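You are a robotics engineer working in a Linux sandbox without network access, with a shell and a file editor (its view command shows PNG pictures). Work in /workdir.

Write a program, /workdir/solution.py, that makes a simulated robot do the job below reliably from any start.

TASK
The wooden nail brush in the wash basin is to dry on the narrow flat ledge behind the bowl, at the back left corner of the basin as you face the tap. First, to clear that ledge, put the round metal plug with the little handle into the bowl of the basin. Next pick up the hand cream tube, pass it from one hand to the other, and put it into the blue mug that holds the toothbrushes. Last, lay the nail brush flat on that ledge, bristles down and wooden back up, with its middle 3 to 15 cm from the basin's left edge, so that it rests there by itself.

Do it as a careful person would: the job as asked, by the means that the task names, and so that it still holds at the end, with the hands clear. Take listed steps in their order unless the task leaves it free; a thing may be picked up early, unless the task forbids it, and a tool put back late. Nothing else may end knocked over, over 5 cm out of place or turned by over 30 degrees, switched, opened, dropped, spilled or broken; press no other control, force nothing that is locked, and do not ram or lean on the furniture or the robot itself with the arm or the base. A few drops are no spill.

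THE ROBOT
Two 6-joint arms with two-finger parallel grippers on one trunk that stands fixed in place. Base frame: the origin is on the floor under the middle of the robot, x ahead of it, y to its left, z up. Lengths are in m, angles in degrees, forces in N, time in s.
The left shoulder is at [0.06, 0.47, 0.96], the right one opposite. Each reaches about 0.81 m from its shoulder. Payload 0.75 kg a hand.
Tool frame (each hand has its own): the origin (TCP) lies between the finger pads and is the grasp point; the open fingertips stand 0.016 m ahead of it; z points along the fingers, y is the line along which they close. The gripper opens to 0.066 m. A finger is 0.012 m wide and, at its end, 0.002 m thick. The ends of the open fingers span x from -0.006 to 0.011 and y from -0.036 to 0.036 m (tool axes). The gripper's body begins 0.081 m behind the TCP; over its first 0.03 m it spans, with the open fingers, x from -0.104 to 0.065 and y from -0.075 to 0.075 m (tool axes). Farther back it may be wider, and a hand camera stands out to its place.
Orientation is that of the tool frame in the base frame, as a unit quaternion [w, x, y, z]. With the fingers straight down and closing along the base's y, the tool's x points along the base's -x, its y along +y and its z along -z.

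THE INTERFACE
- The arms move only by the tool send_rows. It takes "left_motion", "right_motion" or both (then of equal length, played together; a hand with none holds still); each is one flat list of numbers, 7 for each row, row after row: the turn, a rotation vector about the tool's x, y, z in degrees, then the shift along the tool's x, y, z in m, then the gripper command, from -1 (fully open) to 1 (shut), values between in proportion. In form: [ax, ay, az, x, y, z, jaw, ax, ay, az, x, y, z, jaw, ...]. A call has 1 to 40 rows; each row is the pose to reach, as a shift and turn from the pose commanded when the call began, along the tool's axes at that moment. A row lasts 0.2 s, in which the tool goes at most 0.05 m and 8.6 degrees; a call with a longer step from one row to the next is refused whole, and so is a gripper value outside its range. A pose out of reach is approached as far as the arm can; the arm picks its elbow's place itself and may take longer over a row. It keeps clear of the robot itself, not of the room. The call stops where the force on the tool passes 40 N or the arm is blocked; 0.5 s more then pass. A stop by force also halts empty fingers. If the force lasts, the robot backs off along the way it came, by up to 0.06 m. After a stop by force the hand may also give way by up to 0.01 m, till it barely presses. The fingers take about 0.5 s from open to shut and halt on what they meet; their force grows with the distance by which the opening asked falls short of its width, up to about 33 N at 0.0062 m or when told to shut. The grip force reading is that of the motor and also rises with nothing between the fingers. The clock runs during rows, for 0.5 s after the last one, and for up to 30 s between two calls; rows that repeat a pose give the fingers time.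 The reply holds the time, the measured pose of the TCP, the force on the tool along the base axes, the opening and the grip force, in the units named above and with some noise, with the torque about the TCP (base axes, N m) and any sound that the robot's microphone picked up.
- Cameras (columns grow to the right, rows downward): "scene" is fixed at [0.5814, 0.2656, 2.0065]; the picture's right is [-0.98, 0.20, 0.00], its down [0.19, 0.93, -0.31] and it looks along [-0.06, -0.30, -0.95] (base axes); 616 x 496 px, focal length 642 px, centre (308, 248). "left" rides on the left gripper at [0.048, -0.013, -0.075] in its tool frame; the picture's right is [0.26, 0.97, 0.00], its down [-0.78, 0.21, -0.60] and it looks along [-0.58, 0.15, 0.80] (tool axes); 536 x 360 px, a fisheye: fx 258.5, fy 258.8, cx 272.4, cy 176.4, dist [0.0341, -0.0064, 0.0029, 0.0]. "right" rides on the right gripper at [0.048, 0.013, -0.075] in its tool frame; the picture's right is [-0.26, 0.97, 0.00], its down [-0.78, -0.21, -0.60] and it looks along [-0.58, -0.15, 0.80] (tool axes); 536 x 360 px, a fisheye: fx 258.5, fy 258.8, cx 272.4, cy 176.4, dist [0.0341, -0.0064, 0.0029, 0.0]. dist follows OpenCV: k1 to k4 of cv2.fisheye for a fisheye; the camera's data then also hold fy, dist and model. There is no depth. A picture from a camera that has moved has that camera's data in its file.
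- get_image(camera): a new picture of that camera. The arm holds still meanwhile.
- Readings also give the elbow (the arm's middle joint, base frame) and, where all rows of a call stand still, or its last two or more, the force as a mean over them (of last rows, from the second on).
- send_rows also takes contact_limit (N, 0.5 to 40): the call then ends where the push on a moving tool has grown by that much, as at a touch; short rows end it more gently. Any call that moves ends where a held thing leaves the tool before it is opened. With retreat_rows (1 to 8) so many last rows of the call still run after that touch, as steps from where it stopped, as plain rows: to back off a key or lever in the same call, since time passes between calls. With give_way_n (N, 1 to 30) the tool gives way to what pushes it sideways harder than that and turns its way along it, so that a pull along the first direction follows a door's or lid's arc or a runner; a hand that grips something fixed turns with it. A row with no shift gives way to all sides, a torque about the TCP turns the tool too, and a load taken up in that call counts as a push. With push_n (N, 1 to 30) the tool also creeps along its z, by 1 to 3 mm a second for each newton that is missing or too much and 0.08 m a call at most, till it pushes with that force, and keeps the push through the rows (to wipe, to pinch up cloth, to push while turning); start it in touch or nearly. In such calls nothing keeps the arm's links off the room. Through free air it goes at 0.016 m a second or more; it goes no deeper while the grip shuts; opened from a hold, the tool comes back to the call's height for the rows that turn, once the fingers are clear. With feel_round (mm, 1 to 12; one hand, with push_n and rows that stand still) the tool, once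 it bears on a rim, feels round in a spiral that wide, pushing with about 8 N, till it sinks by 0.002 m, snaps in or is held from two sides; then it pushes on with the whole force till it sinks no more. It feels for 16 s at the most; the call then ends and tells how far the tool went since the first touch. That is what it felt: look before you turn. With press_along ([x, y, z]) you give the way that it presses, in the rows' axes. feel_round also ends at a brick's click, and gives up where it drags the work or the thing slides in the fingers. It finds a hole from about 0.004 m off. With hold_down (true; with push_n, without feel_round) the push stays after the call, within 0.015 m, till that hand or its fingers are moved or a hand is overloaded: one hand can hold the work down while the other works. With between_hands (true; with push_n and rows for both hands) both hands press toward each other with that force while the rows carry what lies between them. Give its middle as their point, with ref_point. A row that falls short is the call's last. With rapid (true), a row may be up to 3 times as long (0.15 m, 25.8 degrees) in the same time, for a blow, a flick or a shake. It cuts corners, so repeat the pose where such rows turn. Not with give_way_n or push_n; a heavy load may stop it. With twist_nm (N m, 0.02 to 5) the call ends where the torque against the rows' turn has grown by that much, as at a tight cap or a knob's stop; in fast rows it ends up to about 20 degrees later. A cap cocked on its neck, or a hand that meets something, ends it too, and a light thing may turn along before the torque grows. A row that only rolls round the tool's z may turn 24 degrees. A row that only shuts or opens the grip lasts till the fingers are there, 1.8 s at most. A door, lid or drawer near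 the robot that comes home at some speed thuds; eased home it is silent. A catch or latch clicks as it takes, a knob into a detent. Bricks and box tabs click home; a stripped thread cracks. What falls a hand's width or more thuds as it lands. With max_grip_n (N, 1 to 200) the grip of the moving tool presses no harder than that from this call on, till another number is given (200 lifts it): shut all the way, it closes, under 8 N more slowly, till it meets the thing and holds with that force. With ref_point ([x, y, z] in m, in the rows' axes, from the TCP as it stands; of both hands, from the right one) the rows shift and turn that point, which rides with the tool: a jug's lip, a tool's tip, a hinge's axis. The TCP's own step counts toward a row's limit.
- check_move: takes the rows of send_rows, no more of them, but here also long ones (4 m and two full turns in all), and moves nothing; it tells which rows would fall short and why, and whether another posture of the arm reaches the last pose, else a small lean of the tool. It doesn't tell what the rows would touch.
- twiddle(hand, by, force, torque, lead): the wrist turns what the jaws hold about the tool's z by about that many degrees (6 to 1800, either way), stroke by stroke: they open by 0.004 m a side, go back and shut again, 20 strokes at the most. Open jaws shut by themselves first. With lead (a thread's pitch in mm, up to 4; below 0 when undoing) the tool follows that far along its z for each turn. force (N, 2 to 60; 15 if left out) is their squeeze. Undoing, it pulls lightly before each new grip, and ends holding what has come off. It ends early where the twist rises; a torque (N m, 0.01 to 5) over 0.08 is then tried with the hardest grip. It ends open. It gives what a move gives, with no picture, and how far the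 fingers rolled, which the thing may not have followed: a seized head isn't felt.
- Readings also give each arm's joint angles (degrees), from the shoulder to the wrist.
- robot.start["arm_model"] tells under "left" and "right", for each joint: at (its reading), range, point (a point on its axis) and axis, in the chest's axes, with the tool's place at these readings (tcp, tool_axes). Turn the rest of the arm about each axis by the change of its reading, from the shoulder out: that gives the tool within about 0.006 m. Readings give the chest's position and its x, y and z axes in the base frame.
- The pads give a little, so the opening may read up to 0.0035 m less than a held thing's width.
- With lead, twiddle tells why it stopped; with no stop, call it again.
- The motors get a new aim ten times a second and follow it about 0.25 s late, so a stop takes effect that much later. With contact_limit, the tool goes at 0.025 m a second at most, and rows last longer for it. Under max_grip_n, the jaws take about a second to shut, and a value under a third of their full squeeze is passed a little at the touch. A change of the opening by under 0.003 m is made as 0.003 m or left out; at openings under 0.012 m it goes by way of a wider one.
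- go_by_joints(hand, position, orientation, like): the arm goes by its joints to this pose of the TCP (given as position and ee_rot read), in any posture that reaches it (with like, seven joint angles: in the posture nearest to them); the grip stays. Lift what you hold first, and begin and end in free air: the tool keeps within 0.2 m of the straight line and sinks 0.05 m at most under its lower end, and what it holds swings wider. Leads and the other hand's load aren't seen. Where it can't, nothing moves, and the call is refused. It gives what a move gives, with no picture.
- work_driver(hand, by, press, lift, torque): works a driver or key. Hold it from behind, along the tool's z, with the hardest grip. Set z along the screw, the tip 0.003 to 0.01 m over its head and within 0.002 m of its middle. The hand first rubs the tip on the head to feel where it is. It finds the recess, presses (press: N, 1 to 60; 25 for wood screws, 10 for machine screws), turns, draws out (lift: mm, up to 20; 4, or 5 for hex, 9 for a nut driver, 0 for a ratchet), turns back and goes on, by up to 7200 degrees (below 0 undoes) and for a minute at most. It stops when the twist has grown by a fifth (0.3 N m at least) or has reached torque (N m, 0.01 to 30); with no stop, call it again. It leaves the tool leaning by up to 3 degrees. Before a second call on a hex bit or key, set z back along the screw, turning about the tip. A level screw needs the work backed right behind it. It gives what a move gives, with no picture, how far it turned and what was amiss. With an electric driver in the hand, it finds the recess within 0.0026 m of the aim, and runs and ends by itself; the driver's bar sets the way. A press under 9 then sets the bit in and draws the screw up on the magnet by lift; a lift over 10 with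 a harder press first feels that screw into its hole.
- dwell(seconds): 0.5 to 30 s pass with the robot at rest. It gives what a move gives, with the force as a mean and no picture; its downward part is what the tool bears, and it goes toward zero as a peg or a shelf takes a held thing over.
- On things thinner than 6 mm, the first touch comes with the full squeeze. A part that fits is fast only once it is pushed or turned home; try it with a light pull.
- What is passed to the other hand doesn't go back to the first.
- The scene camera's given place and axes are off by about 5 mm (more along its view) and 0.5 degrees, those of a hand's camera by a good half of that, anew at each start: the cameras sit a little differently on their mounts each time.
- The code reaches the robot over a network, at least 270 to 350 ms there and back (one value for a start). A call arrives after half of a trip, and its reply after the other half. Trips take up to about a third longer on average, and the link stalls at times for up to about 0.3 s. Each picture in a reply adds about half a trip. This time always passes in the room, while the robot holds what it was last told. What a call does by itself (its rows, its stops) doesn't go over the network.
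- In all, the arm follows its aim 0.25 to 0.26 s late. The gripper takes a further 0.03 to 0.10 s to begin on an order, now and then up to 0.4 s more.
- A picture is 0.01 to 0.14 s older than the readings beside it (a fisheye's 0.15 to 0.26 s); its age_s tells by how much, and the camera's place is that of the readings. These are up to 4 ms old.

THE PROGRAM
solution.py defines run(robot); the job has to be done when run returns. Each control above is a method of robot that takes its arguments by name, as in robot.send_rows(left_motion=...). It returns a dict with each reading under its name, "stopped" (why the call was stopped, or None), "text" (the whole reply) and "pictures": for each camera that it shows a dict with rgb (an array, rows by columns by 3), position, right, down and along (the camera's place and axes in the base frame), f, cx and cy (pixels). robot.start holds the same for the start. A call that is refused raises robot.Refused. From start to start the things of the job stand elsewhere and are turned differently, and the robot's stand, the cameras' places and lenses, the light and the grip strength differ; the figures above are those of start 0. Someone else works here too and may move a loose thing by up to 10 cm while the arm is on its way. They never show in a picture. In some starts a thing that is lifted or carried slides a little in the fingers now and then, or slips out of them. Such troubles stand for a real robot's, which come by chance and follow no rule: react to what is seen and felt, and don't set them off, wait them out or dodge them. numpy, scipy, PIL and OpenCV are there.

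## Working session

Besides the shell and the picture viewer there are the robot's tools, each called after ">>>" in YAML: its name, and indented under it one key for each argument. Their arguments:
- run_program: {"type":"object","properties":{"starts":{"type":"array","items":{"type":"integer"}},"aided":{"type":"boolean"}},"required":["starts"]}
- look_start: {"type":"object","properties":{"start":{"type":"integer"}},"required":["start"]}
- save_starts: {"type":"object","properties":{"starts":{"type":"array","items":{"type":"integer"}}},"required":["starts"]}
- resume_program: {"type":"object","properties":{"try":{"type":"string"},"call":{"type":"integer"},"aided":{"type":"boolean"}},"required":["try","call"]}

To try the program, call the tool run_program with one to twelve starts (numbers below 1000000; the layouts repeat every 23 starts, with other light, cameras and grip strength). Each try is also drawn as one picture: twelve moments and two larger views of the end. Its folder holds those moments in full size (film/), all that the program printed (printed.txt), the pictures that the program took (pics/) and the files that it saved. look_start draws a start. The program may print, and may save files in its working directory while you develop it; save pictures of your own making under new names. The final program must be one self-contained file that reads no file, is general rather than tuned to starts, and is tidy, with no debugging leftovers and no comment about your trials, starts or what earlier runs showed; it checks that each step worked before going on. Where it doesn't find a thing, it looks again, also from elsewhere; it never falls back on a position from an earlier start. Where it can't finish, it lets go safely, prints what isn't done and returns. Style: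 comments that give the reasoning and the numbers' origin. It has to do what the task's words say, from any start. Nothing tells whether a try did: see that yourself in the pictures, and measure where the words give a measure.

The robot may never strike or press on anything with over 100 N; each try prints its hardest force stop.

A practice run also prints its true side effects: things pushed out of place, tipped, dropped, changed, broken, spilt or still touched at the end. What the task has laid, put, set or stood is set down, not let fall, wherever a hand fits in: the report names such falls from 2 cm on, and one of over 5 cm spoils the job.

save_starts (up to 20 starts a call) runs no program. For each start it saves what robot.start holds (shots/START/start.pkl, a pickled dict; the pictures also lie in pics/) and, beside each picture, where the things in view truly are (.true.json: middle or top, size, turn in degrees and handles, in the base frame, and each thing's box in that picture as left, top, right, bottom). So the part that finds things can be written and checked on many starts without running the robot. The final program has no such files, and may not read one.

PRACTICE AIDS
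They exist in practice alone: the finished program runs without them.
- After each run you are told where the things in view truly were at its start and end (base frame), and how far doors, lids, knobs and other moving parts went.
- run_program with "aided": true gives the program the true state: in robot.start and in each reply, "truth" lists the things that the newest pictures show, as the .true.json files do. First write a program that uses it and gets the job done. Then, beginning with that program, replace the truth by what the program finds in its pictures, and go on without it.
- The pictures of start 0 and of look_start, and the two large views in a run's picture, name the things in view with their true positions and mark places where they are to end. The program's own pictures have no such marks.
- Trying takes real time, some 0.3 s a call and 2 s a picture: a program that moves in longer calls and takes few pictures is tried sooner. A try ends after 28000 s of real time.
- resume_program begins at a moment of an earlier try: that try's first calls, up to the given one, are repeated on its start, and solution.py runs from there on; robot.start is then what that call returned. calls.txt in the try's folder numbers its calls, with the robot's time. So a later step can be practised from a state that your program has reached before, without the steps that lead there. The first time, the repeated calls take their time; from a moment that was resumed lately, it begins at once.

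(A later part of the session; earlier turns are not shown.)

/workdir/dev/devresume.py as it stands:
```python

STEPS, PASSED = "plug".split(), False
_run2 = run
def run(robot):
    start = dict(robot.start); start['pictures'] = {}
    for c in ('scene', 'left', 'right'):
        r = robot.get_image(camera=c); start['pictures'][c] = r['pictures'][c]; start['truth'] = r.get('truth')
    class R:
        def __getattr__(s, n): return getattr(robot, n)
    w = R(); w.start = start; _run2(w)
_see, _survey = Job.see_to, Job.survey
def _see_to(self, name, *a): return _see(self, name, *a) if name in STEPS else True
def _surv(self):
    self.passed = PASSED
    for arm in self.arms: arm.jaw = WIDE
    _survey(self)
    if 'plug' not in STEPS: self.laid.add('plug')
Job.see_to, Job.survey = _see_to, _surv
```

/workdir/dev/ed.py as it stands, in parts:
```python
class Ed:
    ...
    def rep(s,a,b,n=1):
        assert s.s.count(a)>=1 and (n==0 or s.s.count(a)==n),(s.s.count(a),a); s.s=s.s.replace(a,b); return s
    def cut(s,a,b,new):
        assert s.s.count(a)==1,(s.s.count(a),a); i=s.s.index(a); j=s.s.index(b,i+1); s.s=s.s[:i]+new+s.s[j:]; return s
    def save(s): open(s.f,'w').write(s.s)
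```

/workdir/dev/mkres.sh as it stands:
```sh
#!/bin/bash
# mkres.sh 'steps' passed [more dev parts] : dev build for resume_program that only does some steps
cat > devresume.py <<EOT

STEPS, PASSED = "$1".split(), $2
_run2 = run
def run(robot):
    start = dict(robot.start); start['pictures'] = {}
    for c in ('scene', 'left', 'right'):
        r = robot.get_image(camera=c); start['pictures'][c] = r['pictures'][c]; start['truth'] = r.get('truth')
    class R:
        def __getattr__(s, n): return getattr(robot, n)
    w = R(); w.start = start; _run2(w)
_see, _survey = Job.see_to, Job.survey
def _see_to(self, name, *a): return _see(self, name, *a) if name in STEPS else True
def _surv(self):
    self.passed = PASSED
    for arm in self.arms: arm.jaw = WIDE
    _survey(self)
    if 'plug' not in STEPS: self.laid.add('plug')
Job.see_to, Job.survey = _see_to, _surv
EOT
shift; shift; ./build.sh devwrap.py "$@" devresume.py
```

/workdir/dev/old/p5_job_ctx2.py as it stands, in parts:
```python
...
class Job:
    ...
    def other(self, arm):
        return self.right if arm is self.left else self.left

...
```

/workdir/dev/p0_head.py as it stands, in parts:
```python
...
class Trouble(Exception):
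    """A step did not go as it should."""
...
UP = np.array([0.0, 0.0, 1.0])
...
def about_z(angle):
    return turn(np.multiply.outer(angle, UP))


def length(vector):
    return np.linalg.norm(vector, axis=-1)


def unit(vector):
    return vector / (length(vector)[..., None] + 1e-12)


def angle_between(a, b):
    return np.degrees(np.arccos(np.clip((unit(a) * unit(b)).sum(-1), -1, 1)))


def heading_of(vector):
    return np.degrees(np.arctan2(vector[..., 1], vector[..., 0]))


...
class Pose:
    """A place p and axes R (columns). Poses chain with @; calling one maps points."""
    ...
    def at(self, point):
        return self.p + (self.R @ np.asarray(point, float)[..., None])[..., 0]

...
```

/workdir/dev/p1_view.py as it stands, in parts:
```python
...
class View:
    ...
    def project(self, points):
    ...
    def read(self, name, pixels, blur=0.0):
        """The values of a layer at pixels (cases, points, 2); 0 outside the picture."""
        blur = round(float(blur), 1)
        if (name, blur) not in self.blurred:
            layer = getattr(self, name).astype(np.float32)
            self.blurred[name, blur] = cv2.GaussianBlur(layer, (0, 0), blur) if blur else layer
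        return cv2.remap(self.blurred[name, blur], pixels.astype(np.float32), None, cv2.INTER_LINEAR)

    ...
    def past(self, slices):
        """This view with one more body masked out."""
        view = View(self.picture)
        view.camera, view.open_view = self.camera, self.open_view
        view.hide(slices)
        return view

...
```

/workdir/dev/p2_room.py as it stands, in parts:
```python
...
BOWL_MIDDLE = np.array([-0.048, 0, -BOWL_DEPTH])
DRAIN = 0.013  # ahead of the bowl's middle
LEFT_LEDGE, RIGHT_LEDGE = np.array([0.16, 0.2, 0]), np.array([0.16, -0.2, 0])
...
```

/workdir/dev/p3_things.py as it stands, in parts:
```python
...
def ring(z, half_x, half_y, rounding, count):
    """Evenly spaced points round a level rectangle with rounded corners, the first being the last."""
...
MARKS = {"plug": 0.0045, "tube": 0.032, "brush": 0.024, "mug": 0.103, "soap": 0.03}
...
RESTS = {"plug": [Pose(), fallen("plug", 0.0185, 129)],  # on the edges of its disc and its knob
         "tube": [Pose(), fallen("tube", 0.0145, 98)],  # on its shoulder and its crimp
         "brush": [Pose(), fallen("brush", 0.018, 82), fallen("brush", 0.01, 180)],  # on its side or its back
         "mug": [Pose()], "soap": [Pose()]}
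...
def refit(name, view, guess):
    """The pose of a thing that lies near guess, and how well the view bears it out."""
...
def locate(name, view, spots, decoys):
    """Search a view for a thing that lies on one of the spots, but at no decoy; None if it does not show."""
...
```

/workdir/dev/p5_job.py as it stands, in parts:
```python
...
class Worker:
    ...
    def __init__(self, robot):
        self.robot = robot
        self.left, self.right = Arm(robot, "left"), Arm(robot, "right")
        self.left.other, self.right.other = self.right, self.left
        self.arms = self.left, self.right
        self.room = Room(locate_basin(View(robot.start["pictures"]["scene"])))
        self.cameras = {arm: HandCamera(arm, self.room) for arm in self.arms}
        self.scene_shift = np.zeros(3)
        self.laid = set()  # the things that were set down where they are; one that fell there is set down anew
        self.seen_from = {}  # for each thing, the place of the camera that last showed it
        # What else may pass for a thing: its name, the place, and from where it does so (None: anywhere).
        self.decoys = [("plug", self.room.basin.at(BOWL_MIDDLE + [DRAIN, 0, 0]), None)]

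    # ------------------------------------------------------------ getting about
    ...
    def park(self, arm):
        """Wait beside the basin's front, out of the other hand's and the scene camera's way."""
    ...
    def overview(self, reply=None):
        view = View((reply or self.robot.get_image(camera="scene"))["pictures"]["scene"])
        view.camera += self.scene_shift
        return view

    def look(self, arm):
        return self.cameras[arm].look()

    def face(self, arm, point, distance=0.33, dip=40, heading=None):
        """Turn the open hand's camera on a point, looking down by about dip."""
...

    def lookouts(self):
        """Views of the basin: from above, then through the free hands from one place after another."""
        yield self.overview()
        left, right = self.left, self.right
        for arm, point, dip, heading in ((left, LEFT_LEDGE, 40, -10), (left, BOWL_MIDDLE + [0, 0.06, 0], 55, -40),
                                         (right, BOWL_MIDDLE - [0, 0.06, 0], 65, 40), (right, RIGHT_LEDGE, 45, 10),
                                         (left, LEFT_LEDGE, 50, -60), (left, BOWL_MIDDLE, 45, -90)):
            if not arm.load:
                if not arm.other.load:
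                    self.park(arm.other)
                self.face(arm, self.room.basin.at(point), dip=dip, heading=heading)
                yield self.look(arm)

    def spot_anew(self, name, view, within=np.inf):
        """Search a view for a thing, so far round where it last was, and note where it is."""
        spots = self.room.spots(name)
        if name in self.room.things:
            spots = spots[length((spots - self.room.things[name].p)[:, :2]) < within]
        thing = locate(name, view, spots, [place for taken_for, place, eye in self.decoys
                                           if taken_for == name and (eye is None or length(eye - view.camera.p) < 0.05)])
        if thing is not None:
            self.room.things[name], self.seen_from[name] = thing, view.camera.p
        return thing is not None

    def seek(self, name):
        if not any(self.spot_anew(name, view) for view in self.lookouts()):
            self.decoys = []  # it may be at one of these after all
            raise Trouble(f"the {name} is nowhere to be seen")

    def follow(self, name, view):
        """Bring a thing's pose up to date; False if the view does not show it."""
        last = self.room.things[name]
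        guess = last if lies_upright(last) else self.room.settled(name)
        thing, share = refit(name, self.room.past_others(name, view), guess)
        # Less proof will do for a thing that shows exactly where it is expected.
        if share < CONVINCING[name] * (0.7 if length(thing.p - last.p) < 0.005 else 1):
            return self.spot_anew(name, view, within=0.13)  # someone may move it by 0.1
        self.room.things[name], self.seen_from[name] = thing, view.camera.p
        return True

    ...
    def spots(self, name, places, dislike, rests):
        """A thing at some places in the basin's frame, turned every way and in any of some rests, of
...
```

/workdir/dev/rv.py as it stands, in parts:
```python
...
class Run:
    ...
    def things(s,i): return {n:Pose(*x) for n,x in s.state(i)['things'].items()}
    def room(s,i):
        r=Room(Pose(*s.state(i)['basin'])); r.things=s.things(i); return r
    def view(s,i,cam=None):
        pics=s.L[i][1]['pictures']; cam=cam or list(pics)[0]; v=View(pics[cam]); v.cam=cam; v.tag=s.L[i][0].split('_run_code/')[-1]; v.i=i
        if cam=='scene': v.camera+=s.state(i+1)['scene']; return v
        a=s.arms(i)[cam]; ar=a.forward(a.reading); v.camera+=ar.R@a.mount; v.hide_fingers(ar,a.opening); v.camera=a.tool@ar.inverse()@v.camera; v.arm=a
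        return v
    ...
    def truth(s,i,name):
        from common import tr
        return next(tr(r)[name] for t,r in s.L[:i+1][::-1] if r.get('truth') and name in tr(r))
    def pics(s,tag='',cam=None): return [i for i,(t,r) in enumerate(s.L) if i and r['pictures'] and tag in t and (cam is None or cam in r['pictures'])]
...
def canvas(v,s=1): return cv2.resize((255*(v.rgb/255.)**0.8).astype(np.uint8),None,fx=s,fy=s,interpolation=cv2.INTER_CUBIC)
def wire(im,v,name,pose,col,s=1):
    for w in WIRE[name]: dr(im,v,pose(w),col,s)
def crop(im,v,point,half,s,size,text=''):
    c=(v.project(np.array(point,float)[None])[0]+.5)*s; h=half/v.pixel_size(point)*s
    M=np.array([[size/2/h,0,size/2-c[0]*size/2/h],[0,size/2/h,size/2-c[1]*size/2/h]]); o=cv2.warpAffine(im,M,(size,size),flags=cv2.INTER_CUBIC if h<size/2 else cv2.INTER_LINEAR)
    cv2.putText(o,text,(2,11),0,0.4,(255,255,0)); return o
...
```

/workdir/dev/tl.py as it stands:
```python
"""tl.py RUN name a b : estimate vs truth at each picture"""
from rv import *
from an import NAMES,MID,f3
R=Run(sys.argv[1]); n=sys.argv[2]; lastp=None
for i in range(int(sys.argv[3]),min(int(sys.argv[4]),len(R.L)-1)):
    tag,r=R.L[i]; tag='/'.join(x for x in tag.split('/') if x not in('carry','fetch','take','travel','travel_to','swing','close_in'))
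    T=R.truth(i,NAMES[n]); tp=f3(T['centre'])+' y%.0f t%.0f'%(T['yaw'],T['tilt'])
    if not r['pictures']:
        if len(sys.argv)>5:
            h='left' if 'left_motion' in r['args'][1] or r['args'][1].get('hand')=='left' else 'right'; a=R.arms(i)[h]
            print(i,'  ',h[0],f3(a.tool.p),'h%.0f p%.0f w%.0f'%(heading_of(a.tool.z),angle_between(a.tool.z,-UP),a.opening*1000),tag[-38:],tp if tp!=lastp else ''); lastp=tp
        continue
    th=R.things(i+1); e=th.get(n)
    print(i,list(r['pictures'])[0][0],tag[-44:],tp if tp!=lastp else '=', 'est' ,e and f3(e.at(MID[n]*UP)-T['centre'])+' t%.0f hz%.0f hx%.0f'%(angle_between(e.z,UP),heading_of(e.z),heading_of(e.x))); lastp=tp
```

View /tmp/a.png

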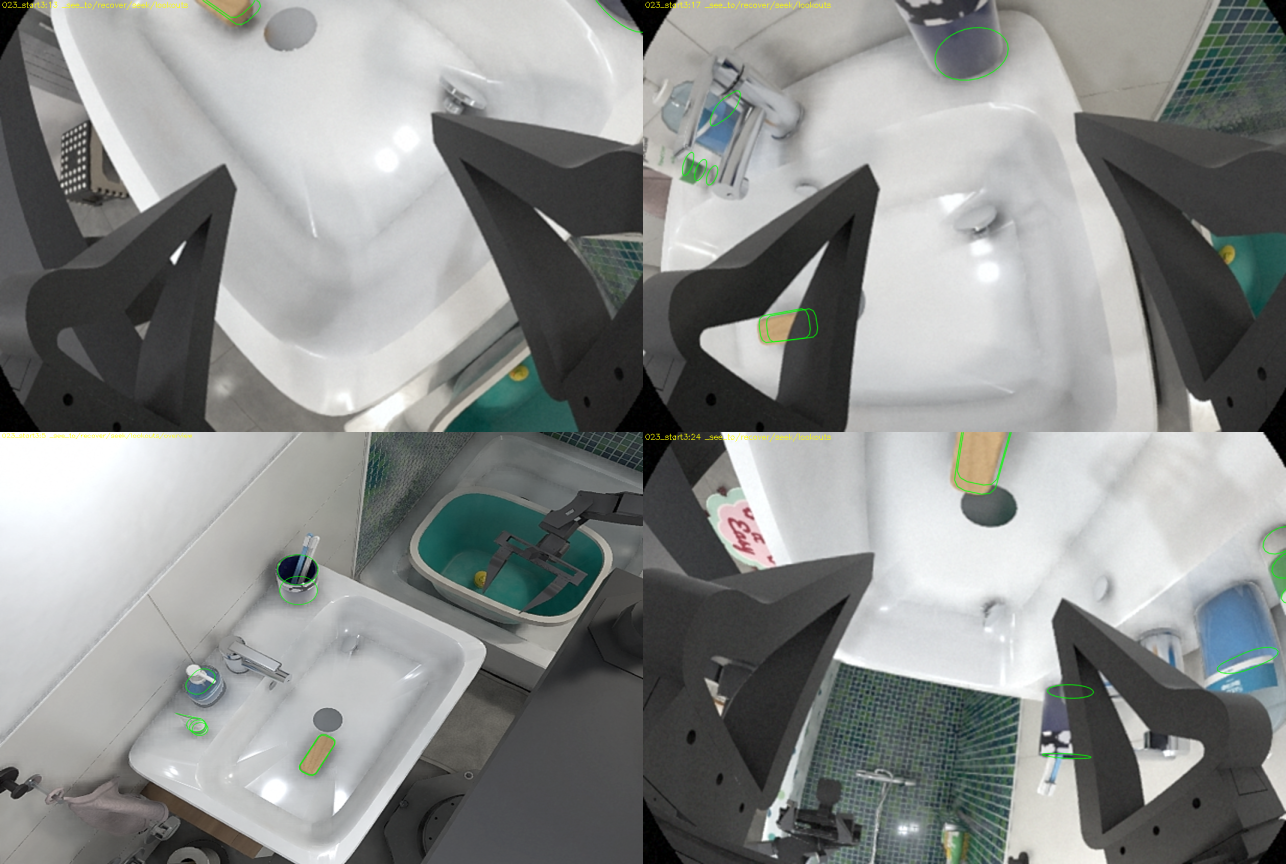

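```bash
cd /workdir/dev; export OMP_NUM_THREADS=1 OPENBLAS_NUM_THREADS=1; cat rv.py; cat p2_room.py; sed -n 1,120p p1_view.py
```

```text
"""replay helper: views with the program's own camera corrections and state AFTER each picture"""
import time,glob,pickle,sys,os
from common import grid as sheet
for f in sorted(glob.glob('/workdir/dev/p[0-5]_*.py')): exec(compile(open(f).read(),f,'exec'))
np.set_printoptions(linewidth=220,suppress=True,precision=3)
class Run:
    def __init__(s,run):
        s.name=run; s.L=pickle.load(open(f'/workdir/runs/{run}/log.pkl','rb'))
    def state(s,i):
        return s.L[min(i,len(s.L)-1)][1]['state']
    def arms(s,i,j=None):
        """arms at call i (readings up to i), with the state recorded before call j (default i+1)"""
        st=s.state(i+1 if j is None else j)
        class R: start=next(r for t,r in s.L[:i+1][::-1] if 'left_position' in r)
        A={h:Arm(R,h) for h in('left','right')}
        for h,a in A.items():
            x=st['arms'][h]; a.misreading=x['mis']; a.load=x['load']; a.hold=x['hold'] and Pose(*x['hold']); a.mount=x['mount']
        A['left'].other,A['right'].other=A['right'],A['left']
        return A
    def things(s,i): return {n:Pose(*x) for n,x in s.state(i)['things'].items()}
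    def room(s,i):
        r=Room(Pose(*s.state(i)['basin'])); r.things=s.things(i); return r
    def view(s,i,cam=None):
        pics=s.L[i][1]['pictures']; cam=cam or list(pics)[0]; v=View(pics[cam]); v.cam=cam; v.tag=s.L[i][0].split('_run_code/')[-1]; v.i=i
        if cam=='scene': v.camera+=s.state(i+1)['scene']; return v
        a=s.arms(i)[cam]; ar=a.forward(a.reading); v.camera+=ar.R@a.mount; v.hide_fingers(ar,a.opening); v.camera=a.tool@ar.inverse()@v.camera; v.arm=a
        return v
    def job(s,i):
        j=Job.__new__(Job); A=s.arms(i); j.left,j.right=A['left'],A['right']; j.room=s.room(i+1); j.passed=False; j.laid=set(); j.decoys=[]; return j
    def truth(s,i,name):
        from common import tr
        return next(tr(r)[name] for t,r in s.L[:i+1][::-1] if r.get('truth') and name in tr(r))
    def pics(s,tag='',cam=None): return [i for i,(t,r) in enumerate(s.L) if i and r['pictures'] and tag in t and (cam is None or cam in r['pictures'])]
def dr(img,v,P,col,s=1):
    uv=(v.project(np.array(P,float))+0.5)*s-0.5
    for a,b in zip(uv[:-1],uv[1:]):
        if np.linalg.norm(a-b)<100*s and np.abs(a).max()<1e4: cv2.line(img,tuple((a*16).astype(int)),tuple((b*16).astype(int)),col,1,cv2.LINE_AA,4)
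WIRE={'plug':[ring(.0045,.0235,.0235,.0235,24),ring(.0235,.008,.008,.008,12)],
 'tube':[ring(0,.0145,.0145,.0145,16),ring(.021,.0155,.0155,.0155,16),ring(.043,.017,.0145,.0145,16),np.array([[-.022,0,.123],[0,0,.123],[.022,0,.123]])],
 'brush':[ring(.03,.0475,.018,.011,32),ring(.016,.0475,.018,.011,32)],'mug':[ring(.104,.038,.038,.038,28),ring(0,.038,.038,.038,28)],'soap':[ring(.05,.021,.03,.02,20)]}
def canvas(v,s=1): return cv2.resize((255*(v.rgb/255.)**0.8).astype(np.uint8),None,fx=s,fy=s,interpolation=cv2.INTER_CUBIC)
def wire(im,v,name,pose,col,s=1):
    for w in WIRE[name]: dr(im,v,pose(w),col,s)
def crop(im,v,point,half,s,size,text=''):
    c=(v.project(np.array(point,float)[None])[0]+.5)*s; h=half/v.pixel_size(point)*s
    M=np.array([[size/2/h,0,size/2-c[0]*size/2/h],[0,size/2/h,size/2-c[1]*size/2/h]]); o=cv2.warpAffine(im,M,(size,size),flags=cv2.INTER_CUBIC if h<size/2 else cv2.INTER_LINEAR)
    cv2.putText(o,text,(2,11),0,0.4,(255,255,0)); return o
def annotated(R,i,s=1,j=None):
    v=R.view(i); im=canvas(v,s)
    if j is None:
        j=i+1
        while j<len(R.L)-1 and R.L[j][1]['pictures']: j+=1
    for n,t in R.things(j).items(): wire(im,v,n,t,(0,255,0),s)
    for a in R.arms(i,j).values():
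        if a.load: wire(im,v,a.load,a.tool@a.hold,(255,0,255),s)
    cv2.putText(im,f'{R.name}:{i} {v.tag[-45:]}',(3,12),0,0.42,(255,255,0)); return v,im
if __name__=='__main__':
    # rv.py out cols scale run:i,j,k ...
    ims=[]
    for a in sys.argv[4:]:
        run,idx=a.split(':'); R=Run(run)
        for i in idx.split(','):
            im=annotated(R,int(i),2)[1]; f=float(sys.argv[3])/2; ims.append(cv2.resize(im,(int(536*2*f),int(360*2*f)),interpolation=cv2.INTER_AREA))
    sheet(ims,int(sys.argv[2]),sys.argv[1])


# ---------------------------------------------------------------- the room

# The basin's own frame lies in the middle of its top, x towards the wall. Its measures, and
# those of the things, were taken from pictures.
RIM_HEIGHT, BOWL_DEPTH = 0.812, 0.106
BASIN_HALF, BASIN_CORNER = np.array([0.227, 0.299]), 0.05
LEDGE_EDGE, WALL = 0.107, 0.230
BOWL_MIDDLE = np.array([-0.048, 0, -BOWL_DEPTH])
DRAIN = 0.013  # ahead of the bowl's middle
LEFT_LEDGE, RIGHT_LEDGE = np.array([0.16, 0.2, 0]), np.array([0.16, -0.2, 0])
FLOOR_HALF, BOWL_SLOPE = np.array([0.105, 0.21]), 0.5  # its flat floor; run over rise of its sides

# Blocks as (lowest corner, highest corner, rounding of the upright edges).
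FIXTURES = [((WALL - 0.006, -2, -1), (1, 2, 2), 0),  # nearer than it is: the arm is stiff that way
            ((0.139, -0.028, 0), (0.195, 0.028, 0.135), 0.027),  # tap
            ((0.048, -0.018, 0.055), (0.19, 0.018, 0.145), 0.01),  # its spout and lever
            ((0.115, 0.325, -0.3), (WALL, 0.45, 0.25), 0.03),  # towel
            ((0.2, 0.42, 0.28), (WALL, 0.58, 0.38), 0),  # light switches
            ((-1, -2, -1), (-0.26, 2, 0.02), 0)]  # the robot's table

# A thing's frame lies in the middle of its foot, x along its longer side.
BLOCKS = {
    "plug": [((-0.024, -0.024, 0), (0.024, 0.024, 0.004), 0.024),
             ((-0.008, -0.008, 0), (0.008, 0.008, 0.024), 0.008)],
    "tube": [((-0.017, -0.016, 0), (0.017, 0.016, 0.07), 0.015),
             ((-0.022, -0.008, 0.07), (0.022, 0.008, 0.125), 0.007)],
    "brush": [((-0.048, -0.018, 0), (0.048, 0.018, 0.034), 0.01)],
    "soap": [((-0.025, -0.036, 0), (0.025, 0.036, 0.134), 0.02),
             ((-0.045, -0.02, 0.134), (0.018, 0.02, 0.172), 0.01)],
    "mug": [((-0.039, -0.039, 0), (0.039, 0.039, 0.105), 0.039),
            ((-0.013, -0.047, 0.105), (0.013, -0.018, 0.138), 0),  # the toothbrushes lean to the right
            ((-0.013, -0.064, 0.138), (0.013, -0.034, 0.172), 0)]}

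# What moves is a set of balls (x, y, z, radius). A finger's y counts outward from its pad.
FINGER_BALLS = np.array([[0.003, 0.002, 0.015, 0.003], [0.003, 0.004, 0.005, 0.006], [0.003, 0.008, -0.008, 0.008],
                         [0.002, 0.012, -0.022, 0.012], [0.003, 0.023, -0.038, 0.021], [-0.003, 0.02, -0.06, 0.02]])
GRIPPER_BALLS = np.array(
    [[x, y, -0.096, 0.018] for x in (-0.024, 0, 0.024) for y in (-0.06, -0.03, 0, 0.03, 0.06)]  # rail
    + [[x, y, -0.101, 0.022] for x in (-0.058, -0.086) for y in (-0.007, 0.007)]  # housing
    + [[0.048, y, -0.09, 0.022] for y in (-0.008, 0.008)]  # camera
    + [[0, 0, z, 0.042] for z in (-0.135, -0.17, -0.205)])
LOAD_BALLS = {"plug": np.array([[x, y, 0.008, 0.008] for x in (-0.012, 0.012) for y in (-0.012, 0.012)]),
              "tube": np.array([[0, 0, z, 0.016] for z in (0.014, 0.04, 0.065, 0.09, 0.11)]),
              "brush": np.array([[x, 0, 0.018, 0.018] for x in (-0.032, 0, 0.032)])}


def block_gap(points, low, high, rounding):
    """The distance of points from a block; negative inside it."""
    out = np.maximum(low - points, points - high)
    plan = out[..., :2] + rounding
    beside = length(np.maximum(plan, 0)) + np.minimum(plan.max(-1), 0) - rounding
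    both = np.stack([beside, out[..., 2]], -1)
    return length(np.maximum(both, 0)) + np.minimum(both.max(-1), 0)


class Balls:
    """A moving body, with the margin that each of its balls should keep."""

    def __init__(self, places, radii, margins):
        self.places, self.radii, self.margins = places, radii, margins

    def distance(self, points):
        return (length(points[..., :, None, :] - self.places[..., None, :, :]) - self.radii).min(-1)

    def crowding(self, obstacle, wider=0.0):
        """A cost for passing close to the room or another body: 4 for each ball that touches it."""
        margins = self.margins + wider
        return 4 * np.square(shortfall(obstacle.distance(self.places) - self.radii, margins) / margins).sum(-1)


class Room:
    """The basin and where the loose things were last seen, except those in a hand."""

    def __init__(self, basin):
        self.basin = basin
        self.things = {}

    def distance(self, places, but=None):
        local = (places - self.basin.p) @ self.basin.R
        bowl = local - BOWL_MIDDLE
        to_sides = (FLOOR_HALF + BOWL_SLOPE * bowl[..., 2:] - np.abs(bowl[..., :2])).min(-1)
        inside = np.minimum(bowl[..., 2], to_sides / np.hypot(1, BOWL_SLOPE))
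        gap = np.maximum(block_gap(local, (*-BASIN_HALF, -1), (*BASIN_HALF, 0), BASIN_CORNER), inside)
        for block in FIXTURES:
            gap = np.minimum(gap, block_gap(local, *block))
        for name, thing in self.things.items():
            local = (places - thing.p) @ thing.R
            for block in BLOCKS[name] if name != but else []:
                gap = np.minimum(gap, block_gap(local, *block))
        return gap

    @contextmanager
    def supposing(self, name, pose):
        """For the length of the block, a thing lies elsewhere; with None, it is gone."""
        things = self.things
        self.things = {other: thing for other, thing in {**things, name: pose}.items() if thing is not None}
        yield
        self.things = things

    def mark(self, name):
        return self.things[name].at(MARKS[name] * UP)

    def settled(self, name):
        """A thing as it must be resting. In the pictures, its height and its tilt trade against each other."""
        thing, mark = self.things[name], self.mark(name)
        spins = about_z(np.arange(0, 360, 5 if name in ROUND else 180))
        rests = [rest @ Pose(R=spin) for rest in RESTS[name] for spin in spins]
        rest = max(rests, key=lambda rest: rest.R[2] @ thing.R[2])
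        beneath = [*mark[:2], RIM_HEIGHT - BOWL_DEPTH * self.in_bowl(mark)]
        return Pose(beneath, about_z(heading_of((thing.R @ rest.R.T)[:, 0]))) @ rest

    def past_others(self, name, view):
        """A view with whatever stands close in front of a thing masked out."""
        mark, eye = self.mark(name), view.camera.p
        for other, thing in self.things.items():
            if length(self.mark(other) - mark) < 0.12 and length(self.mark(other) - eye) < length(mark - eye):
                for low, high, rounding in BLOCKS[other]:
                    middle = np.add(low, high) * [0.5, 0.5, 0]
                    ends = [middle + ring(z, *(high - middle)[:2], rounding, 12) for z in (low[2], high[2])]
                    view = view.past(thing(ends))
        return view

    def in_bowl(self, point):
        local = self.basin.inverse().at(point)
        return bool((np.abs(local - BOWL_MIDDLE)[:2] < FLOOR_HALF + 0.045).all() and local[2] < -0.03)

    def spots(self, name):
        """Points 5 mm apart on all that is free for a thing to lie on: the basin's top and the bowl's floor."""
        x, y = grid(*(np.arange(-half, half, 0.005) for half in BASIN_HALF))
        out = (np.abs(np.c_[x, y] - BOWL_MIDDLE[:2]) - FLOOR_HALF).max(-1)
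        spots = self.basin(np.vstack([np.c_[x, y, 0 * x][out > 0.045], np.c_[x, y, 0 * x - BOWL_DEPTH][out < 0.02]]))
        return spots[self.distance(spots + 0.03 * UP, but=name) > -0.002]


# ---------------------------------------------------------------- pictures

# Sections through a finger: tool z, lowest and highest x, inner and outer face from the pad's plane.
FINGER_SECTIONS = np.array([[0.019, -0.001, 0.007, 0, 0.002], [-0.002, -0.005, 0.013, 0.001, 0.010],
                            [-0.025, -0.015, 0.013, 0.005, 0.027], [-0.038, -0.022, 0.021, 0.006, 0.042],
                            [-0.052, -0.023, 0.022, 0.007, 0.034], [-0.075, -0.022, 0.004, 0.011, 0.040]])

# The outline of the two open fingertips as the left camera sees them (tool frame; the right
# camera sees the mirror image): along the top edge, across the tip, back along the pad.
TIP_OUTLINES = np.array([
    [[0.0118, -0.0468, -0.0037], [0.0068, -0.0348, 0.0219], [-0.0020, -0.0338, 0.0180], [-0.0046, -0.0338, -0.0180]],
    [[0.0118, 0.0452, -0.0016], [0.0079, 0.0342, 0.0190], [-0.0002, 0.0322, 0.0151], [-0.0065, 0.0322, -0.0138]]])


class View:
    """One picture, with the camera that took it."""

    def __init__(self, picture):
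        self.picture = picture
        self.rgb = np.ascontiguousarray(picture["rgb"])
        axes = np.column_stack([picture["right"], picture["down"], picture["along"]])
        self.camera = Pose(picture["position"], Rotation.from_matrix(axes).as_matrix())
        self.focal = np.array([picture["f"], picture.get("fy", picture["f"])])
        self.centre = np.array([picture["cx"], picture["cy"]])
        self.fisheye = np.array(picture["dist"]) if picture.get("model") == "fisheye" else None
        self.open_view = np.ones(self.rgb.shape[:2], np.float32)
        self.blurred = {}

    def bend(self, angle):
        square = angle * angle
        k = self.fisheye.tolist()
        return angle * (1 + square * (k[0] + square * (k[1] + square * (k[2] + square * k[3]))))

    def project(self, points):
        x, y, z = np.moveaxis((points - self.camera.p) @ self.camera.R, -1, 0).astype(np.float32)
        if self.fisheye is None:
            scale = 1 / np.maximum(z, 1e-3)
        else:
            radius = np.hypot(x, y) + 1e-9
            scale = self.bend(np.arctan2(radius, z)) / radius
        return np.stack([x * scale, y * scale], -1) * self.focal + self.centre

    def rays(self, pixels):
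        flat = (np.asarray(pixels, float) - self.centre) / self.focal
        if self.fisheye is not None:
            angle = bent = length(flat)[..., None] + 1e-9
            for _ in range(8):
                angle = angle * bent / self.bend(angle)
            flat = flat * np.tan(np.minimum(angle, 1.5)) / bent
        return unit(np.concatenate([flat, np.ones_like(flat[..., :1])], -1)) @ self.camera.R.T

    def pixel_size(self, point):
        return length(point - self.camera.p) / self.focal[0]

    def read(self, name, pixels, blur=0.0):
        """The values of a layer at pixels (cases, points, 2); 0 outside the picture."""
        blur = round(float(blur), 1)
        if (name, blur) not in self.blurred:
            layer = getattr(self, name).astype(np.float32)
            self.blurred[name, blur] = cv2.GaussianBlur(layer, (0, 0), blur) if blur else layer
        return cv2.remap(self.blurred[name, blur], pixels.astype(np.float32), None, cv2.INTER_LINEAR)

    @cached_property
    def light(self):
        """Log brightness, so that a contrast is the same number in any light."""
        return np.log(self.rgb.mean(2, dtype=np.float32) + 12)

    @cached_property
    def grain(self):
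        """The way that edges run, as a vector at twice their angle: about 1 long on any clear edge."""
        # Taking off a wider blur drops the soft edges of shadows.
        down, right = np.gradient(cv2.GaussianBlur(self.light, (0, 0), 0.8) - cv2.GaussianBlur(self.light, (0, 0), 4))
        # Weighed against its neighbourhood, a faint edge counts as much as a strong one; 0.01 is noise.
        scale = 1.5 * cv2.GaussianBlur(down ** 2 + right ** 2, (0, 0), 2) + 0.01 ** 2
        return np.dstack([down ** 2 - right ** 2, -2 * down * right]) * (self.open_view / scale)[..., None]

    @cached_property
    def tints(self):
        """Log red, green and blue, less those of the picture's white (the basin and the tiles)."""
        logs = np.log(self.rgb.astype(np.float32) + 12)
        white = (self.light > np.percentile(self.light, 60)) & (self.rgb.max(2) < 250)
        return np.moveaxis(logs - np.median(logs[white], 0), -1, 0)

    def verdict(self, share):
        """How far each pixel speaks for a colour and how far against it, from its share of it.

        Dark pixels tell little against it: they may be a finger that is in the way."""
        vote = np.clip((share - 0.45) / 0.3, -1, 1)
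        lit = np.clip((self.tints.mean(0) + 1.25) / 0.4, 0.12, 1) * self.open_view
        return np.dstack([np.maximum(vote, 0), np.maximum(-vote, 0) * lit])

    # The divisors are the things' usual differences between the tints.
    @cached_property
    def green(self):
        red, green, blue = self.tints
        return self.verdict(np.minimum((green - red) / 0.42, (green - blue) / 0.36))

    @cached_property
    def greenness(self):
        red, green, blue = self.tints
        return cv2.GaussianBlur(np.minimum(green - red, green - blue), (0, 0), 0.8)

    @cached_property
    def pale_green(self):
        return self.verdict(self.greenness / 0.13)

    @cached_property
    def greenish(self):
        """Even a trace of green, as from a stripe of a pixel or two."""
        return np.clip((self.greenness - 0.04) / 0.1, 0, 1)

    @cached_property
    def wood(self):
        red, green, blue = self.tints
        return self.verdict(np.minimum((red - green) / 0.2, (green - blue) / 0.28))

    @cached_property
    def sky_blue(self):
```

```bash
cd /workdir/dev; export OMP_NUM_THREADS=1 OPENBLAS_NUM_THREADS=1; cat > t48.py <<'E'
from rv import *
R=Run('023_start3')
t=R.truth(0,'plug'); print(t)
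ims=[]
for i in (5,13,17,24,36,61):
    v=R.view(i); room=R.room(i)
    best=None
    for h in range(0,360,30):
        g=Pose([0.535,-0.189,0.706],about_z(h))@RESTS['plug'][1]
        th,sh=refit('plug',v,g)
        if best is None or sh>best[1]: best=(th,sh,h)
    th,sh,h=best
    print(i,v.cam,round(sh,2),h,th.at(MARKS['plug']*UP),round(angle_between(th.z,UP)),'facing',round(abs(th.z@unit(v.camera.p-th.p)),2),'dist',round(length(v.camera.p-th.p),2), 'locate',(lambda x:x and x.p)(locate('plug',v,room.spots('plug'),[])))
    im=canvas(v,3); ims.append(crop(im,v,th.p,0.05,3,300,str(i))); wire(im,v,'plug',th,(0,255,0),3); ims.append(crop(im,v,th.p,0.05,3,300,str(i)))
sheet(ims,4,'/tmp/a.png')
E
python t48.py
```

```text
{'name': 'plug', 'centre': [0.535, -0.189, 0.721], 'size': [0.048, 0.048, 0.024], 'yaw': -113.0, 'tilt': 130, 'foot_top_z': [0.687, 0.754], 'handles': [[0.529, -0.19, 0.716]]}
5 scene 0.32 300 [ 0.543 -0.19   0.725] 128 facing 0.51 dist 1.35 locate [0.736 0.061 0.833]
13 right 0.58 300 [ 0.556 -0.182  0.727] 121 facing 0.0 dist 0.3 locate [ 0.484 -0.011  0.711]
17 right 0.46 240 [ 0.546 -0.187  0.725] 132 facing 0.39 dist 0.33 locate None
24 left 0.33 330 [ 0.547 -0.184  0.724] 128 facing 0.89 dist 0.46 locate [ 0.488 -0.008  0.705]
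36 right 0.57 330 [ 0.557 -0.182  0.729] 121 facing 0.01 dist 0.29 locate [ 0.487 -0.009  0.709]
61 right 0.5 0 [ 0.557 -0.182  0.727] 122 facing 0.03 dist 0.3 locate [ 0.486 -0.011  0.709]
```

View /tmp/a.png

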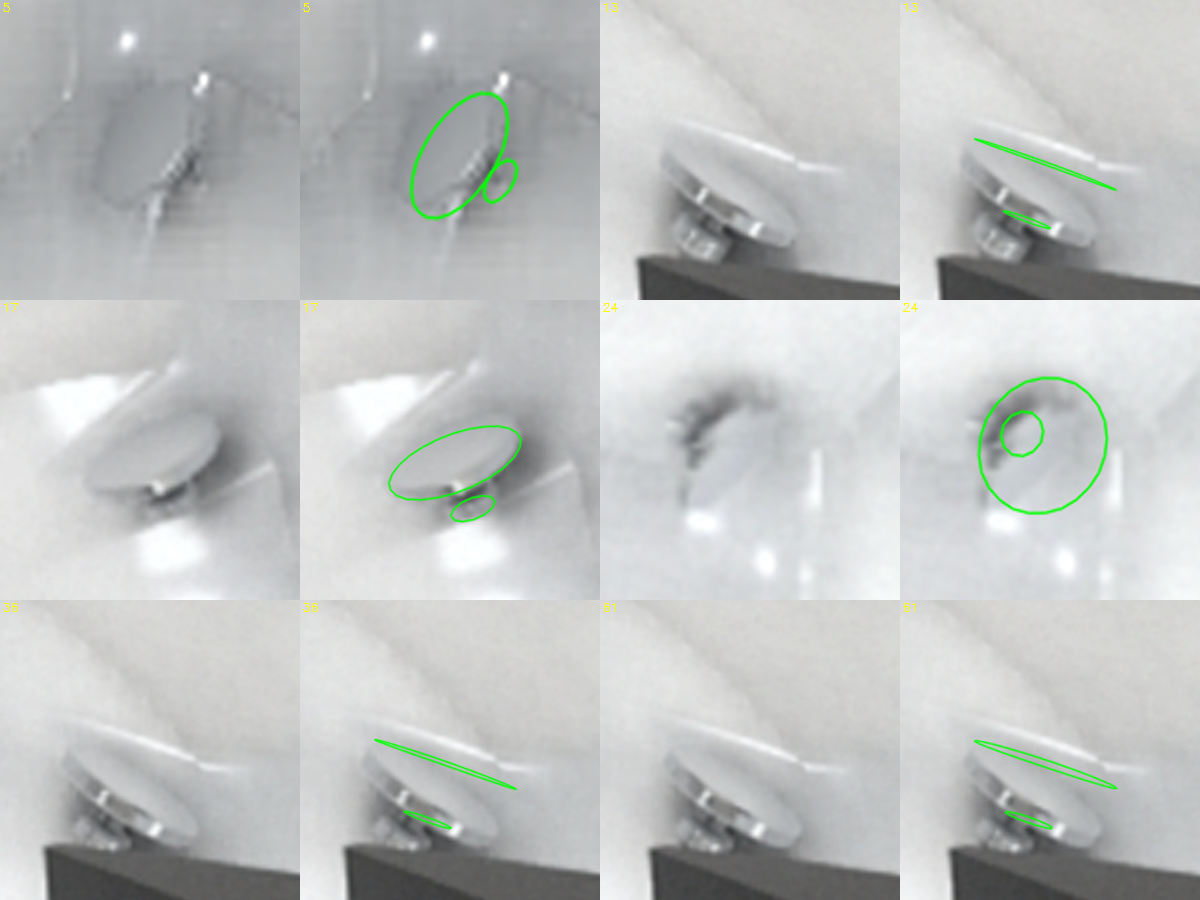

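```bash
cd /workdir/dev; ls /workdir/runs/019_start3; grep -n "decoys\|default_rng" p*.py | cut -c1-170
```

```text
calls.txt
film
film.png
log.pkl
pics
printed.txt
solution.py
p0_head.py:116:    random = np.random.default_rng(0)
p3_things.py:211:def locate(name, view, spots, decoys):
p3_things.py:240:            if share > best_share and all(length(thing.at(MARKS[name] * UP) - place) > 0.02 for place in decoys):
p5_job.py:31:        some = np.random.default_rng(0).permutation(len(self.dislike))[:count]
p5_job.py:58:        self.decoys = [("plug", self.room.basin.at(BOWL_MIDDLE + [DRAIN, 0, 0]), None)]
p5_job.py:160:        thing = locate(name, view, spots, [place for taken_for, place, eye in self.decoys
p5_job.py:168:            self.decoys = []  # it may be at one of these after all
p5_job.py:183:        self.decoys.append((name, self.room.mark(name), self.seen_from[name]))
```

```bash
cd /workdir/dev; cat > /tmp/e.py <<'E'
from ed import Ed
e=Ed('p5_job.py')
e.rep('''        # What else may pass for a thing: its name, the place, and from where it does so (None: anywhere).
        self.decoys = [("plug", self.room.basin.at(BOWL_MIDDLE + [DRAIN, 0, 0]), None)]
''','''        self.decoys = []  # what else has passed for a thing: that thing's name, the place, and the camera's place
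        self.chance = np.random.default_rng(0)
''')
e.cut('    def lookouts(self):','    def follow(self','''    def lookouts(self):
        """Views of the basin: from above, then through the free hands from one place after another.

        Chrome may mirror the white round it and so vanish from one side, so no two searches look from the same places."""
        yield self.overview()
        left, right = self.left, self.right
        for arm, point, dip, heading in ((left, LEFT_LEDGE, 40, -10), (left, BOWL_MIDDLE + [0, 0.08, 0], 55, -40),
                                         (right, BOWL_MIDDLE - [0, 0.12, 0], 55, 30), (right, RIGHT_LEDGE, 45, 10),
                                         (left, LEFT_LEDGE, 50, -60), (left, BOWL_MIDDLE, 45, -80)):
            if not arm.load:
                if not arm.other.load:
                    self.park(arm.other)
                aside, nearer, steeper, round_ = self.chance.uniform(-1, 1, 4) * [0.06, 0.04, 10, 30]
                self.face(arm, self.room.basin.at(point + [0, aside, 0]), 0.29 - nearer, dip + steeper, heading + round_)
                yield self.look(arm)

    def spot_anew(self, name, view, within=np.inf):
        """Search a view for a thing, so far round where it last was, and note where it is."""
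        spots = self.room.spots(name)
        if name in self.room.things:
            spots = spots[length((spots - self.room.things[name].p)[:, :2]) < within]
        decoys = [place for taken_for, place, eye in self.decoys
                  if taken_for == name and length(eye - view.camera.p) < 0.05]
        if name == "plug":  # the drain has its very size
            decoys.append(self.room.basin.at(BOWL_MIDDLE + [DRAIN, 0, 0]))
        thing = locate(name, view, spots, decoys)
        if thing is not None:
            self.room.things[name], self.seen_from[name] = thing, view.camera.p
        return thing is not None

    def seek(self, name):
        if not any(self.spot_anew(name, view) for view in self.lookouts()):
            raise Trouble(f"the {name} is nowhere to be seen")

''')
e.save()
E
cat ed.py; python /tmp/e.py 2>&1 || (cp /tmp/e.py ./_e.py; python _e.py; rm _e.py); sed -n 138,178p p5_job.py; ./mkres.sh plug False
```

```text
class Ed:
    def __init__(s,f): s.f='/workdir/dev/'+f; s.s=open(s.f).read()
    def rep(s,a,b,n=1):
        assert s.s.count(a)>=1 and (n==0 or s.s.count(a)==n),(s.s.count(a),a); s.s=s.s.replace(a,b); return s
    def cut(s,a,b,new):
        assert s.s.count(a)==1,(s.s.count(a),a); i=s.s.index(a); j=s.s.index(b,i+1); s.s=s.s[:i]+new+s.s[j:]; return s
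    def save(s): open(s.f,'w').write(s.s)
Traceback (most recent call last):
  File "/tmp/e.py", line 1, in <module>
    from ed import Ed
ModuleNotFoundError: No module named 'ed'
        cost += arm.balls(postures, WIDE).crowding(arm.other.balls(arm.other.angles), 0.04)
        arm.jaw = WIDE
        self.travel(arm, postures[np.argmin(cost)])

    def lookouts(self):
        """Views of the basin: from above, then through the free hands from one place after another.

        Chrome may mirror the white round it and so vanish from one side, so no two searches look from the same places."""
        yield self.overview()
        left, right = self.left, self.right
        for arm, point, dip, heading in ((left, LEFT_LEDGE, 40, -10), (left, BOWL_MIDDLE + [0, 0.08, 0], 55, -40),
                                         (right, BOWL_MIDDLE - [0, 0.12, 0], 55, 30), (right, RIGHT_LEDGE, 45, 10),
                                         (left, LEFT_LEDGE, 50, -60), (left, BOWL_MIDDLE, 45, -80)):
            if not arm.load:
                if not arm.other.load:
                    self.park(arm.other)
                aside, nearer, steeper, round_ = self.chance.uniform(-1, 1, 4) * [0.06, 0.04, 10, 30]
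                self.face(arm, self.room.basin.at(point + [0, aside, 0]), 0.29 - nearer, dip + steeper, heading + round_)
                yield self.look(arm)

    def spot_anew(self, name, view, within=np.inf):
        """Search a view for a thing, so far round where it last was, and note where it is."""
        spots = self.room.spots(name)
        if name in self.room.things:
            spots = spots[length((spots - self.room.things[name].p)[:, :2]) < within]
        decoys = [place for taken_for, place, eye in self.decoys
                  if taken_for == name and length(eye - view.camera.p) < 0.05]
        if name == "plug":  # the drain has its very size
            decoys.append(self.room.basin.at(BOWL_MIDDLE + [DRAIN, 0, 0]))
        thing = locate(name, view, spots, decoys)
        if thing is not None:
            self.room.things[name], self.seen_from[name] = thing, view.camera.p
        return thing is not None

    def seek(self, name):
        if not any(self.spot_anew(name, view) for view in self.lookouts()):
            raise Trouble(f"the {name} is nowhere to be seen")

    def follow(self, name, view):
        """Bring a thing's pose up to date; False if the view does not show it."""
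        last = self.room.things[name]
1883 ../solution.py
```

>>> resume_program:
  try: "019_start3"
  call: 20
  aided: true

```text
start 3: the program ran to its end; ended at 913 s after 219 calls; force stops 0; side effects: none; picture: runs/024_start3/film.png
truly, at the start (base frame, m): plug middle [0.659, 0.231, 0.824], turned 13.0 degrees; wash basin top [0.467, -0.007, 0.706], turned -90.0 degrees; cream tube middle [0.656, 0.156, 0.874], turned 16.0 degrees; toothbrush mug middle [0.686, -0.222, 0.865], turned -90.0 degrees; nail brush middle [0.46, 0.08, 0.723], turned -90.0 degrees; basin ledge top [0.682, 0.203, 0.812], turned -90.0 degrees; basin tap middle [0.663, -0.007, 0.925], turned to -0.0 degrees (shut 0.0, open 28.0); sea breeze hand soap pump middle [0.682, 0.081, 0.974], slid to -0.0 (shut 0.0, open 0.012)
truly, at the end (base frame, m): plug middle [0.535, -0.189, 0.721], turned -113.0 degrees; wash basin top [0.467, -0.007, 0.706], turned -90.0 degrees; cream tube middle [0.656, 0.156, 0.874], turned 16.0 degrees; toothbrush mug middle [0.686, -0.222, 0.865], turned -90.0 degrees; nail brush middle [0.453, 0.078, 0.723], turned -86.0 degrees; basin ledge top [0.682, 0.203, 0.812], turned -90.0 degrees; hand towel loop middle [0.703, 0.376, 1.033], turned -90.0 degrees; toothbrush middle [0.68, -0.236, 0.899], turned -90.0 degrees; toothbrush middle [0.692, -0.236, 0.9], turned -90.0 degrees; hand towel middle [0.695, 0.377, 0.754], its own corners [[0.699, 0.376, 1.007], [0.739, 0.318, 0.745], [0.677, 0.405, 0.55], [0.739, 0.385, 0.66]], 10% lying open
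truly, parts that move: basin tap turns from 0 (shut) to 28 (open) degrees: -0 at the start, -0 to -0 on the way, -0 at the end; sea breeze hand soap pump slides from 0 (shut) to 12 (open) mm: -0 at the start, -0 to -0 on the way, -0 at the end; pendant light switch turns from 0 (shut) to 7 (open) degrees: 7 at the start, 7 to 7 on the way, 7 at the end; basin light switch turns from 0 (shut) to 7 (open) degrees: 7 at the start, 7 to 7 on the way, 7 at the end; extractor fan switch turns from 0 (shut) to 7 (open) degrees: -0 at the start, -0 to -0 on the way, -0 at the end
Trouble in moving the plug: there is no getting at the plug where it seems to be.
Trouble in moving the plug: the plug is no longer where it was.
Trouble in moving the plug: the plug is nowhere to be seen.
Trouble in moving the plug: the plug is nowhere to be seen.
Trouble in moving the plug: the plug does not lie as it seemed to.
Trouble in moving the plug: the right hand shut to 0.000 m, which is not the plug.
Trouble in moving the plug: the plug is no longer where it was.
Trouble in moving the plug: the left hand cannot get at the plug.
Trouble in moving the plug: the plug does not lie as it seemed to.
Trouble in moving the plug: the right hand shut to 0.000 m, which is not the plug.
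Not done: the plug is not in the bowl; the tube is not in the mug; the brush is not flat on the ledge.
```

```bash
cd /workdir/dev; export OMP_NUM_THREADS=1 OPENBLAS_NUM_THREADS=1; python an.py 024 | tail; python tl.py 024_start3 plug 0 300 | cut -c1-160 | grep -v "est None" | awk 'NR<60'
```

```text
024_start3 113:grasp plug err(-70,171,8) 211:grasp plug err(-62,164,7)
23 l _see_to/recover/seek/lookouts = est (-61,182,0) t127 hz-60 hx30
25 l _see_to/move_plug/pick_up/watch = est (-60,191,-3) t127 hz-56 hx33
89 l _see_to/recover/seek/lookouts = est (-62,184,7) t125 hz-16 hx74
94 r _see_to/move_plug/pick_up/watch = est (-68,186,15) t126 hz-12 hx80
97 r _see_to/move_plug/pick_up/watch = est (-67,184,1) t126 hz-10 hx82
99 r _see_to/move_plug/pick_up/watch = est (-77,187,12) t4 hz168 hx0
102 s _see_to/recover/overview = est (-77,187,12) t4 hz168 hx0
105 r _see_to/move_plug/pick_up/watch = est (-74,171,20) t2 hz-176 hx-0
107 r _see_to/move_plug/pick_up/watch = est (-75,168,18) t3 hz-159 hx-0
109 r _see_to/move_plug/pick_up/watch = est (-73,168,13) t1 hz-143 hx-0
111 r _see_to/move_plug/pick_up/watch = est (-71,170,8) t1 hz-114 hx-0
113 r _see_to/move_plug/pick_up/watch = est (-70,171,8) t0 hz134 hx-0
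125 l _see_to/recover/seek/lookouts = est (-60,178,0) t130 hz-25 hx65
151 l _see_to/recover/seek/lookouts = est (-51,191,5) t133 hz-90 hx-1
153 l _see_to/move_plug/pick_up/watch = est (-51,189,1) t118 hz-76 hx15
156 l _see_to/move_plug/pick_up/watch = est (-55,189,17) t127 hz-72 hx20
159 l _see_to/move_plug/pick_up/watch = est (-58,170,1) t127 hz-100 hx-5
162 l _see_to/move_plug/pick_up/watch = est (-54,175,7) t125 hz-101 hx-7
164 l _see_to/move_plug/pick_up/watch = est (-52,177,8) t136 hz-98 hx-5
167 l _see_to/move_plug/pick_up/watch = est (-49,183,-9) t124 hz-86 hx6
169 l _see_to/move_plug/pick_up/watch = est (-49,204,-9) t126 hz-49 hx44
172 l _see_to/move_plug/pick_up/watch = est (-63,179,-3) t124 hz-90 hx5
175 l _see_to/move_plug/pick_up/watch = est (-58,197,-5) t128 hz-77 hx19
178 l _see_to/move_plug/pick_up/watch = est (-53,188,21) t136 hz-75 hx18
181 l _see_to/move_plug/pick_up/watch = est (-50,167,3) t125 hz-78 hx15
183 l _see_to/move_plug/pick_up/watch = est (-54,173,5) t133 hz-92 hx5
186 l _see_to/move_plug/pick_up/watch = est (-53,168,3) t125 hz-103 hx-8
189 l _see_to/move_plug/pick_up/watch = est (-62,181,-5) t123 hz-118 hx-23
191 s _see_to/recover/overview = est (-61,167,-0) t130 hz-115 hx-18
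194 r _see_to/move_plug/pick_up/watch = est (-64,173,-0) t130 hz-163 hx-62
197 r _see_to/move_plug/pick_up/watch = est (-65,172,13) t1 hz64 hx-0
200 s _see_to/recover/overview = est (-65,172,13) t1 hz64 hx-0
203 r _see_to/move_plug/pick_up/watch = est (-64,157,24) t1 hz69 hx-0
205 r _see_to/move_plug/pick_up/watch = est (-62,159,18) t2 hz68 hx-0
207 r _see_to/move_plug/pick_up/watch = est (-62,162,14) t4 hz84 hx-0
209 r _see_to/move_plug/pick_up/watch = est (-62,163,9) t1 hz152 hx-0
211 r _see_to/move_plug/pick_up/watch = est (-62,164,7) t1 hz-172 hx-0
```

```bash
cd /workdir/dev; export OMP_NUM_THREADS=1 OPENBLAS_NUM_THREADS=1; sed -n 120,192p p1_view.py | grep -n "def past" -A14; cat > t48.py <<'E'
from rv import *
R=Run('024_start3')
ims=[]
for i in R.pics('lookouts'):
    v=R.view(i); room=R.room(i)
    if v.cam=='scene': continue
    P=np.array([0.54,-0.189,0.725])
    if v.read('open_view',v.project(P[None])[None])[0,0]<0.5 or length(v.camera.p-P)>0.6: continue
    v=v.past(room.basin(BOWL_MIDDLE+[DRAIN,0,0]+ring(0,.036,.036,.036,16)))
    best=None
    for h in (240,260,280,300):
      for dx,dy in ((0,0),(0.008,0),(-0.008,0),(0,0.008),(0,-0.008)):
        g=Pose([0.54+dx,-0.189+dy,0.706],about_z(h))@RESTS['plug'][1]
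        th,sh=refit('plug',v,g)
        f=abs(th.z@unit(v.camera.p-th.p))
        if f>0.15 and (best is None or sh>best[1]): best=(th,sh,h)
    if best is None: continue
    th,sh,h=best
    print(i,v.cam,round(sh,2),round(heading_of(th.z)),th.at(MARKS['plug']*UP),round(angle_between(th.z,UP)),'facing',round(abs(th.z@unit(v.camera.p-th.p)),2),'dist',round(length(v.camera.p-th.p),2), 'locate',(lambda x:x and x.p)(locate('plug',v,room.spots('plug'),[])))
    im=canvas(v,3); wire(im,v,'plug',th,(0,255,0),3); ims.append(crop(im,v,th.p,0.05,3,200,str(i)))
sheet(ims,6,'/tmp/a.png')
E
time python t48.py
```

```text
33:    def past(self, slices):
34-        """This view with one more body masked out."""
35-        view = View(self.picture)
36-        view.camera, view.open_view = self.camera, self.open_view
37-        view.hide(slices)
38-        return view
39-
40-    def mount_shift(self, tool, side):
41-        """How far a hand camera sits off its given place (tool axes), from the open fingertips.
42-
43-        Also gives the share of their outline that stood out, from 0 to 1."""
44-        along = np.linspace(0.08, 0.92, 8)[:, None, None, None]
45-        outline = TIP_OUTLINES * [1, side, 1]
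46-        points, ahead = (tool((outline[:, :-1] + share * np.diff(outline, axis=1)).reshape(-1, 3))
47-                         for share in (along, along + 0.02))Traceback (most recent call last):
  File "/workdir/dev/t48.py", line 19, in <module>
    print(i,v.cam,round(sh,2),round(heading_of(th.z)),th.at(MARKS['plug']*UP),round(angle_between(th.z,UP)),'facing',round(abs(th.z@unit(v.camera.p-th.p)),2),'dist',round(length(v.camera.p-th.p),2), 'locate',(lambda x:x and x.p)(locate('plug',v,room.spots('plug'),[])))
            ^^^^^
AttributeError: 'View' object has no attribute 'cam'

real	0m1.746s
user	0m1.684s
sys	0m0.051s
```

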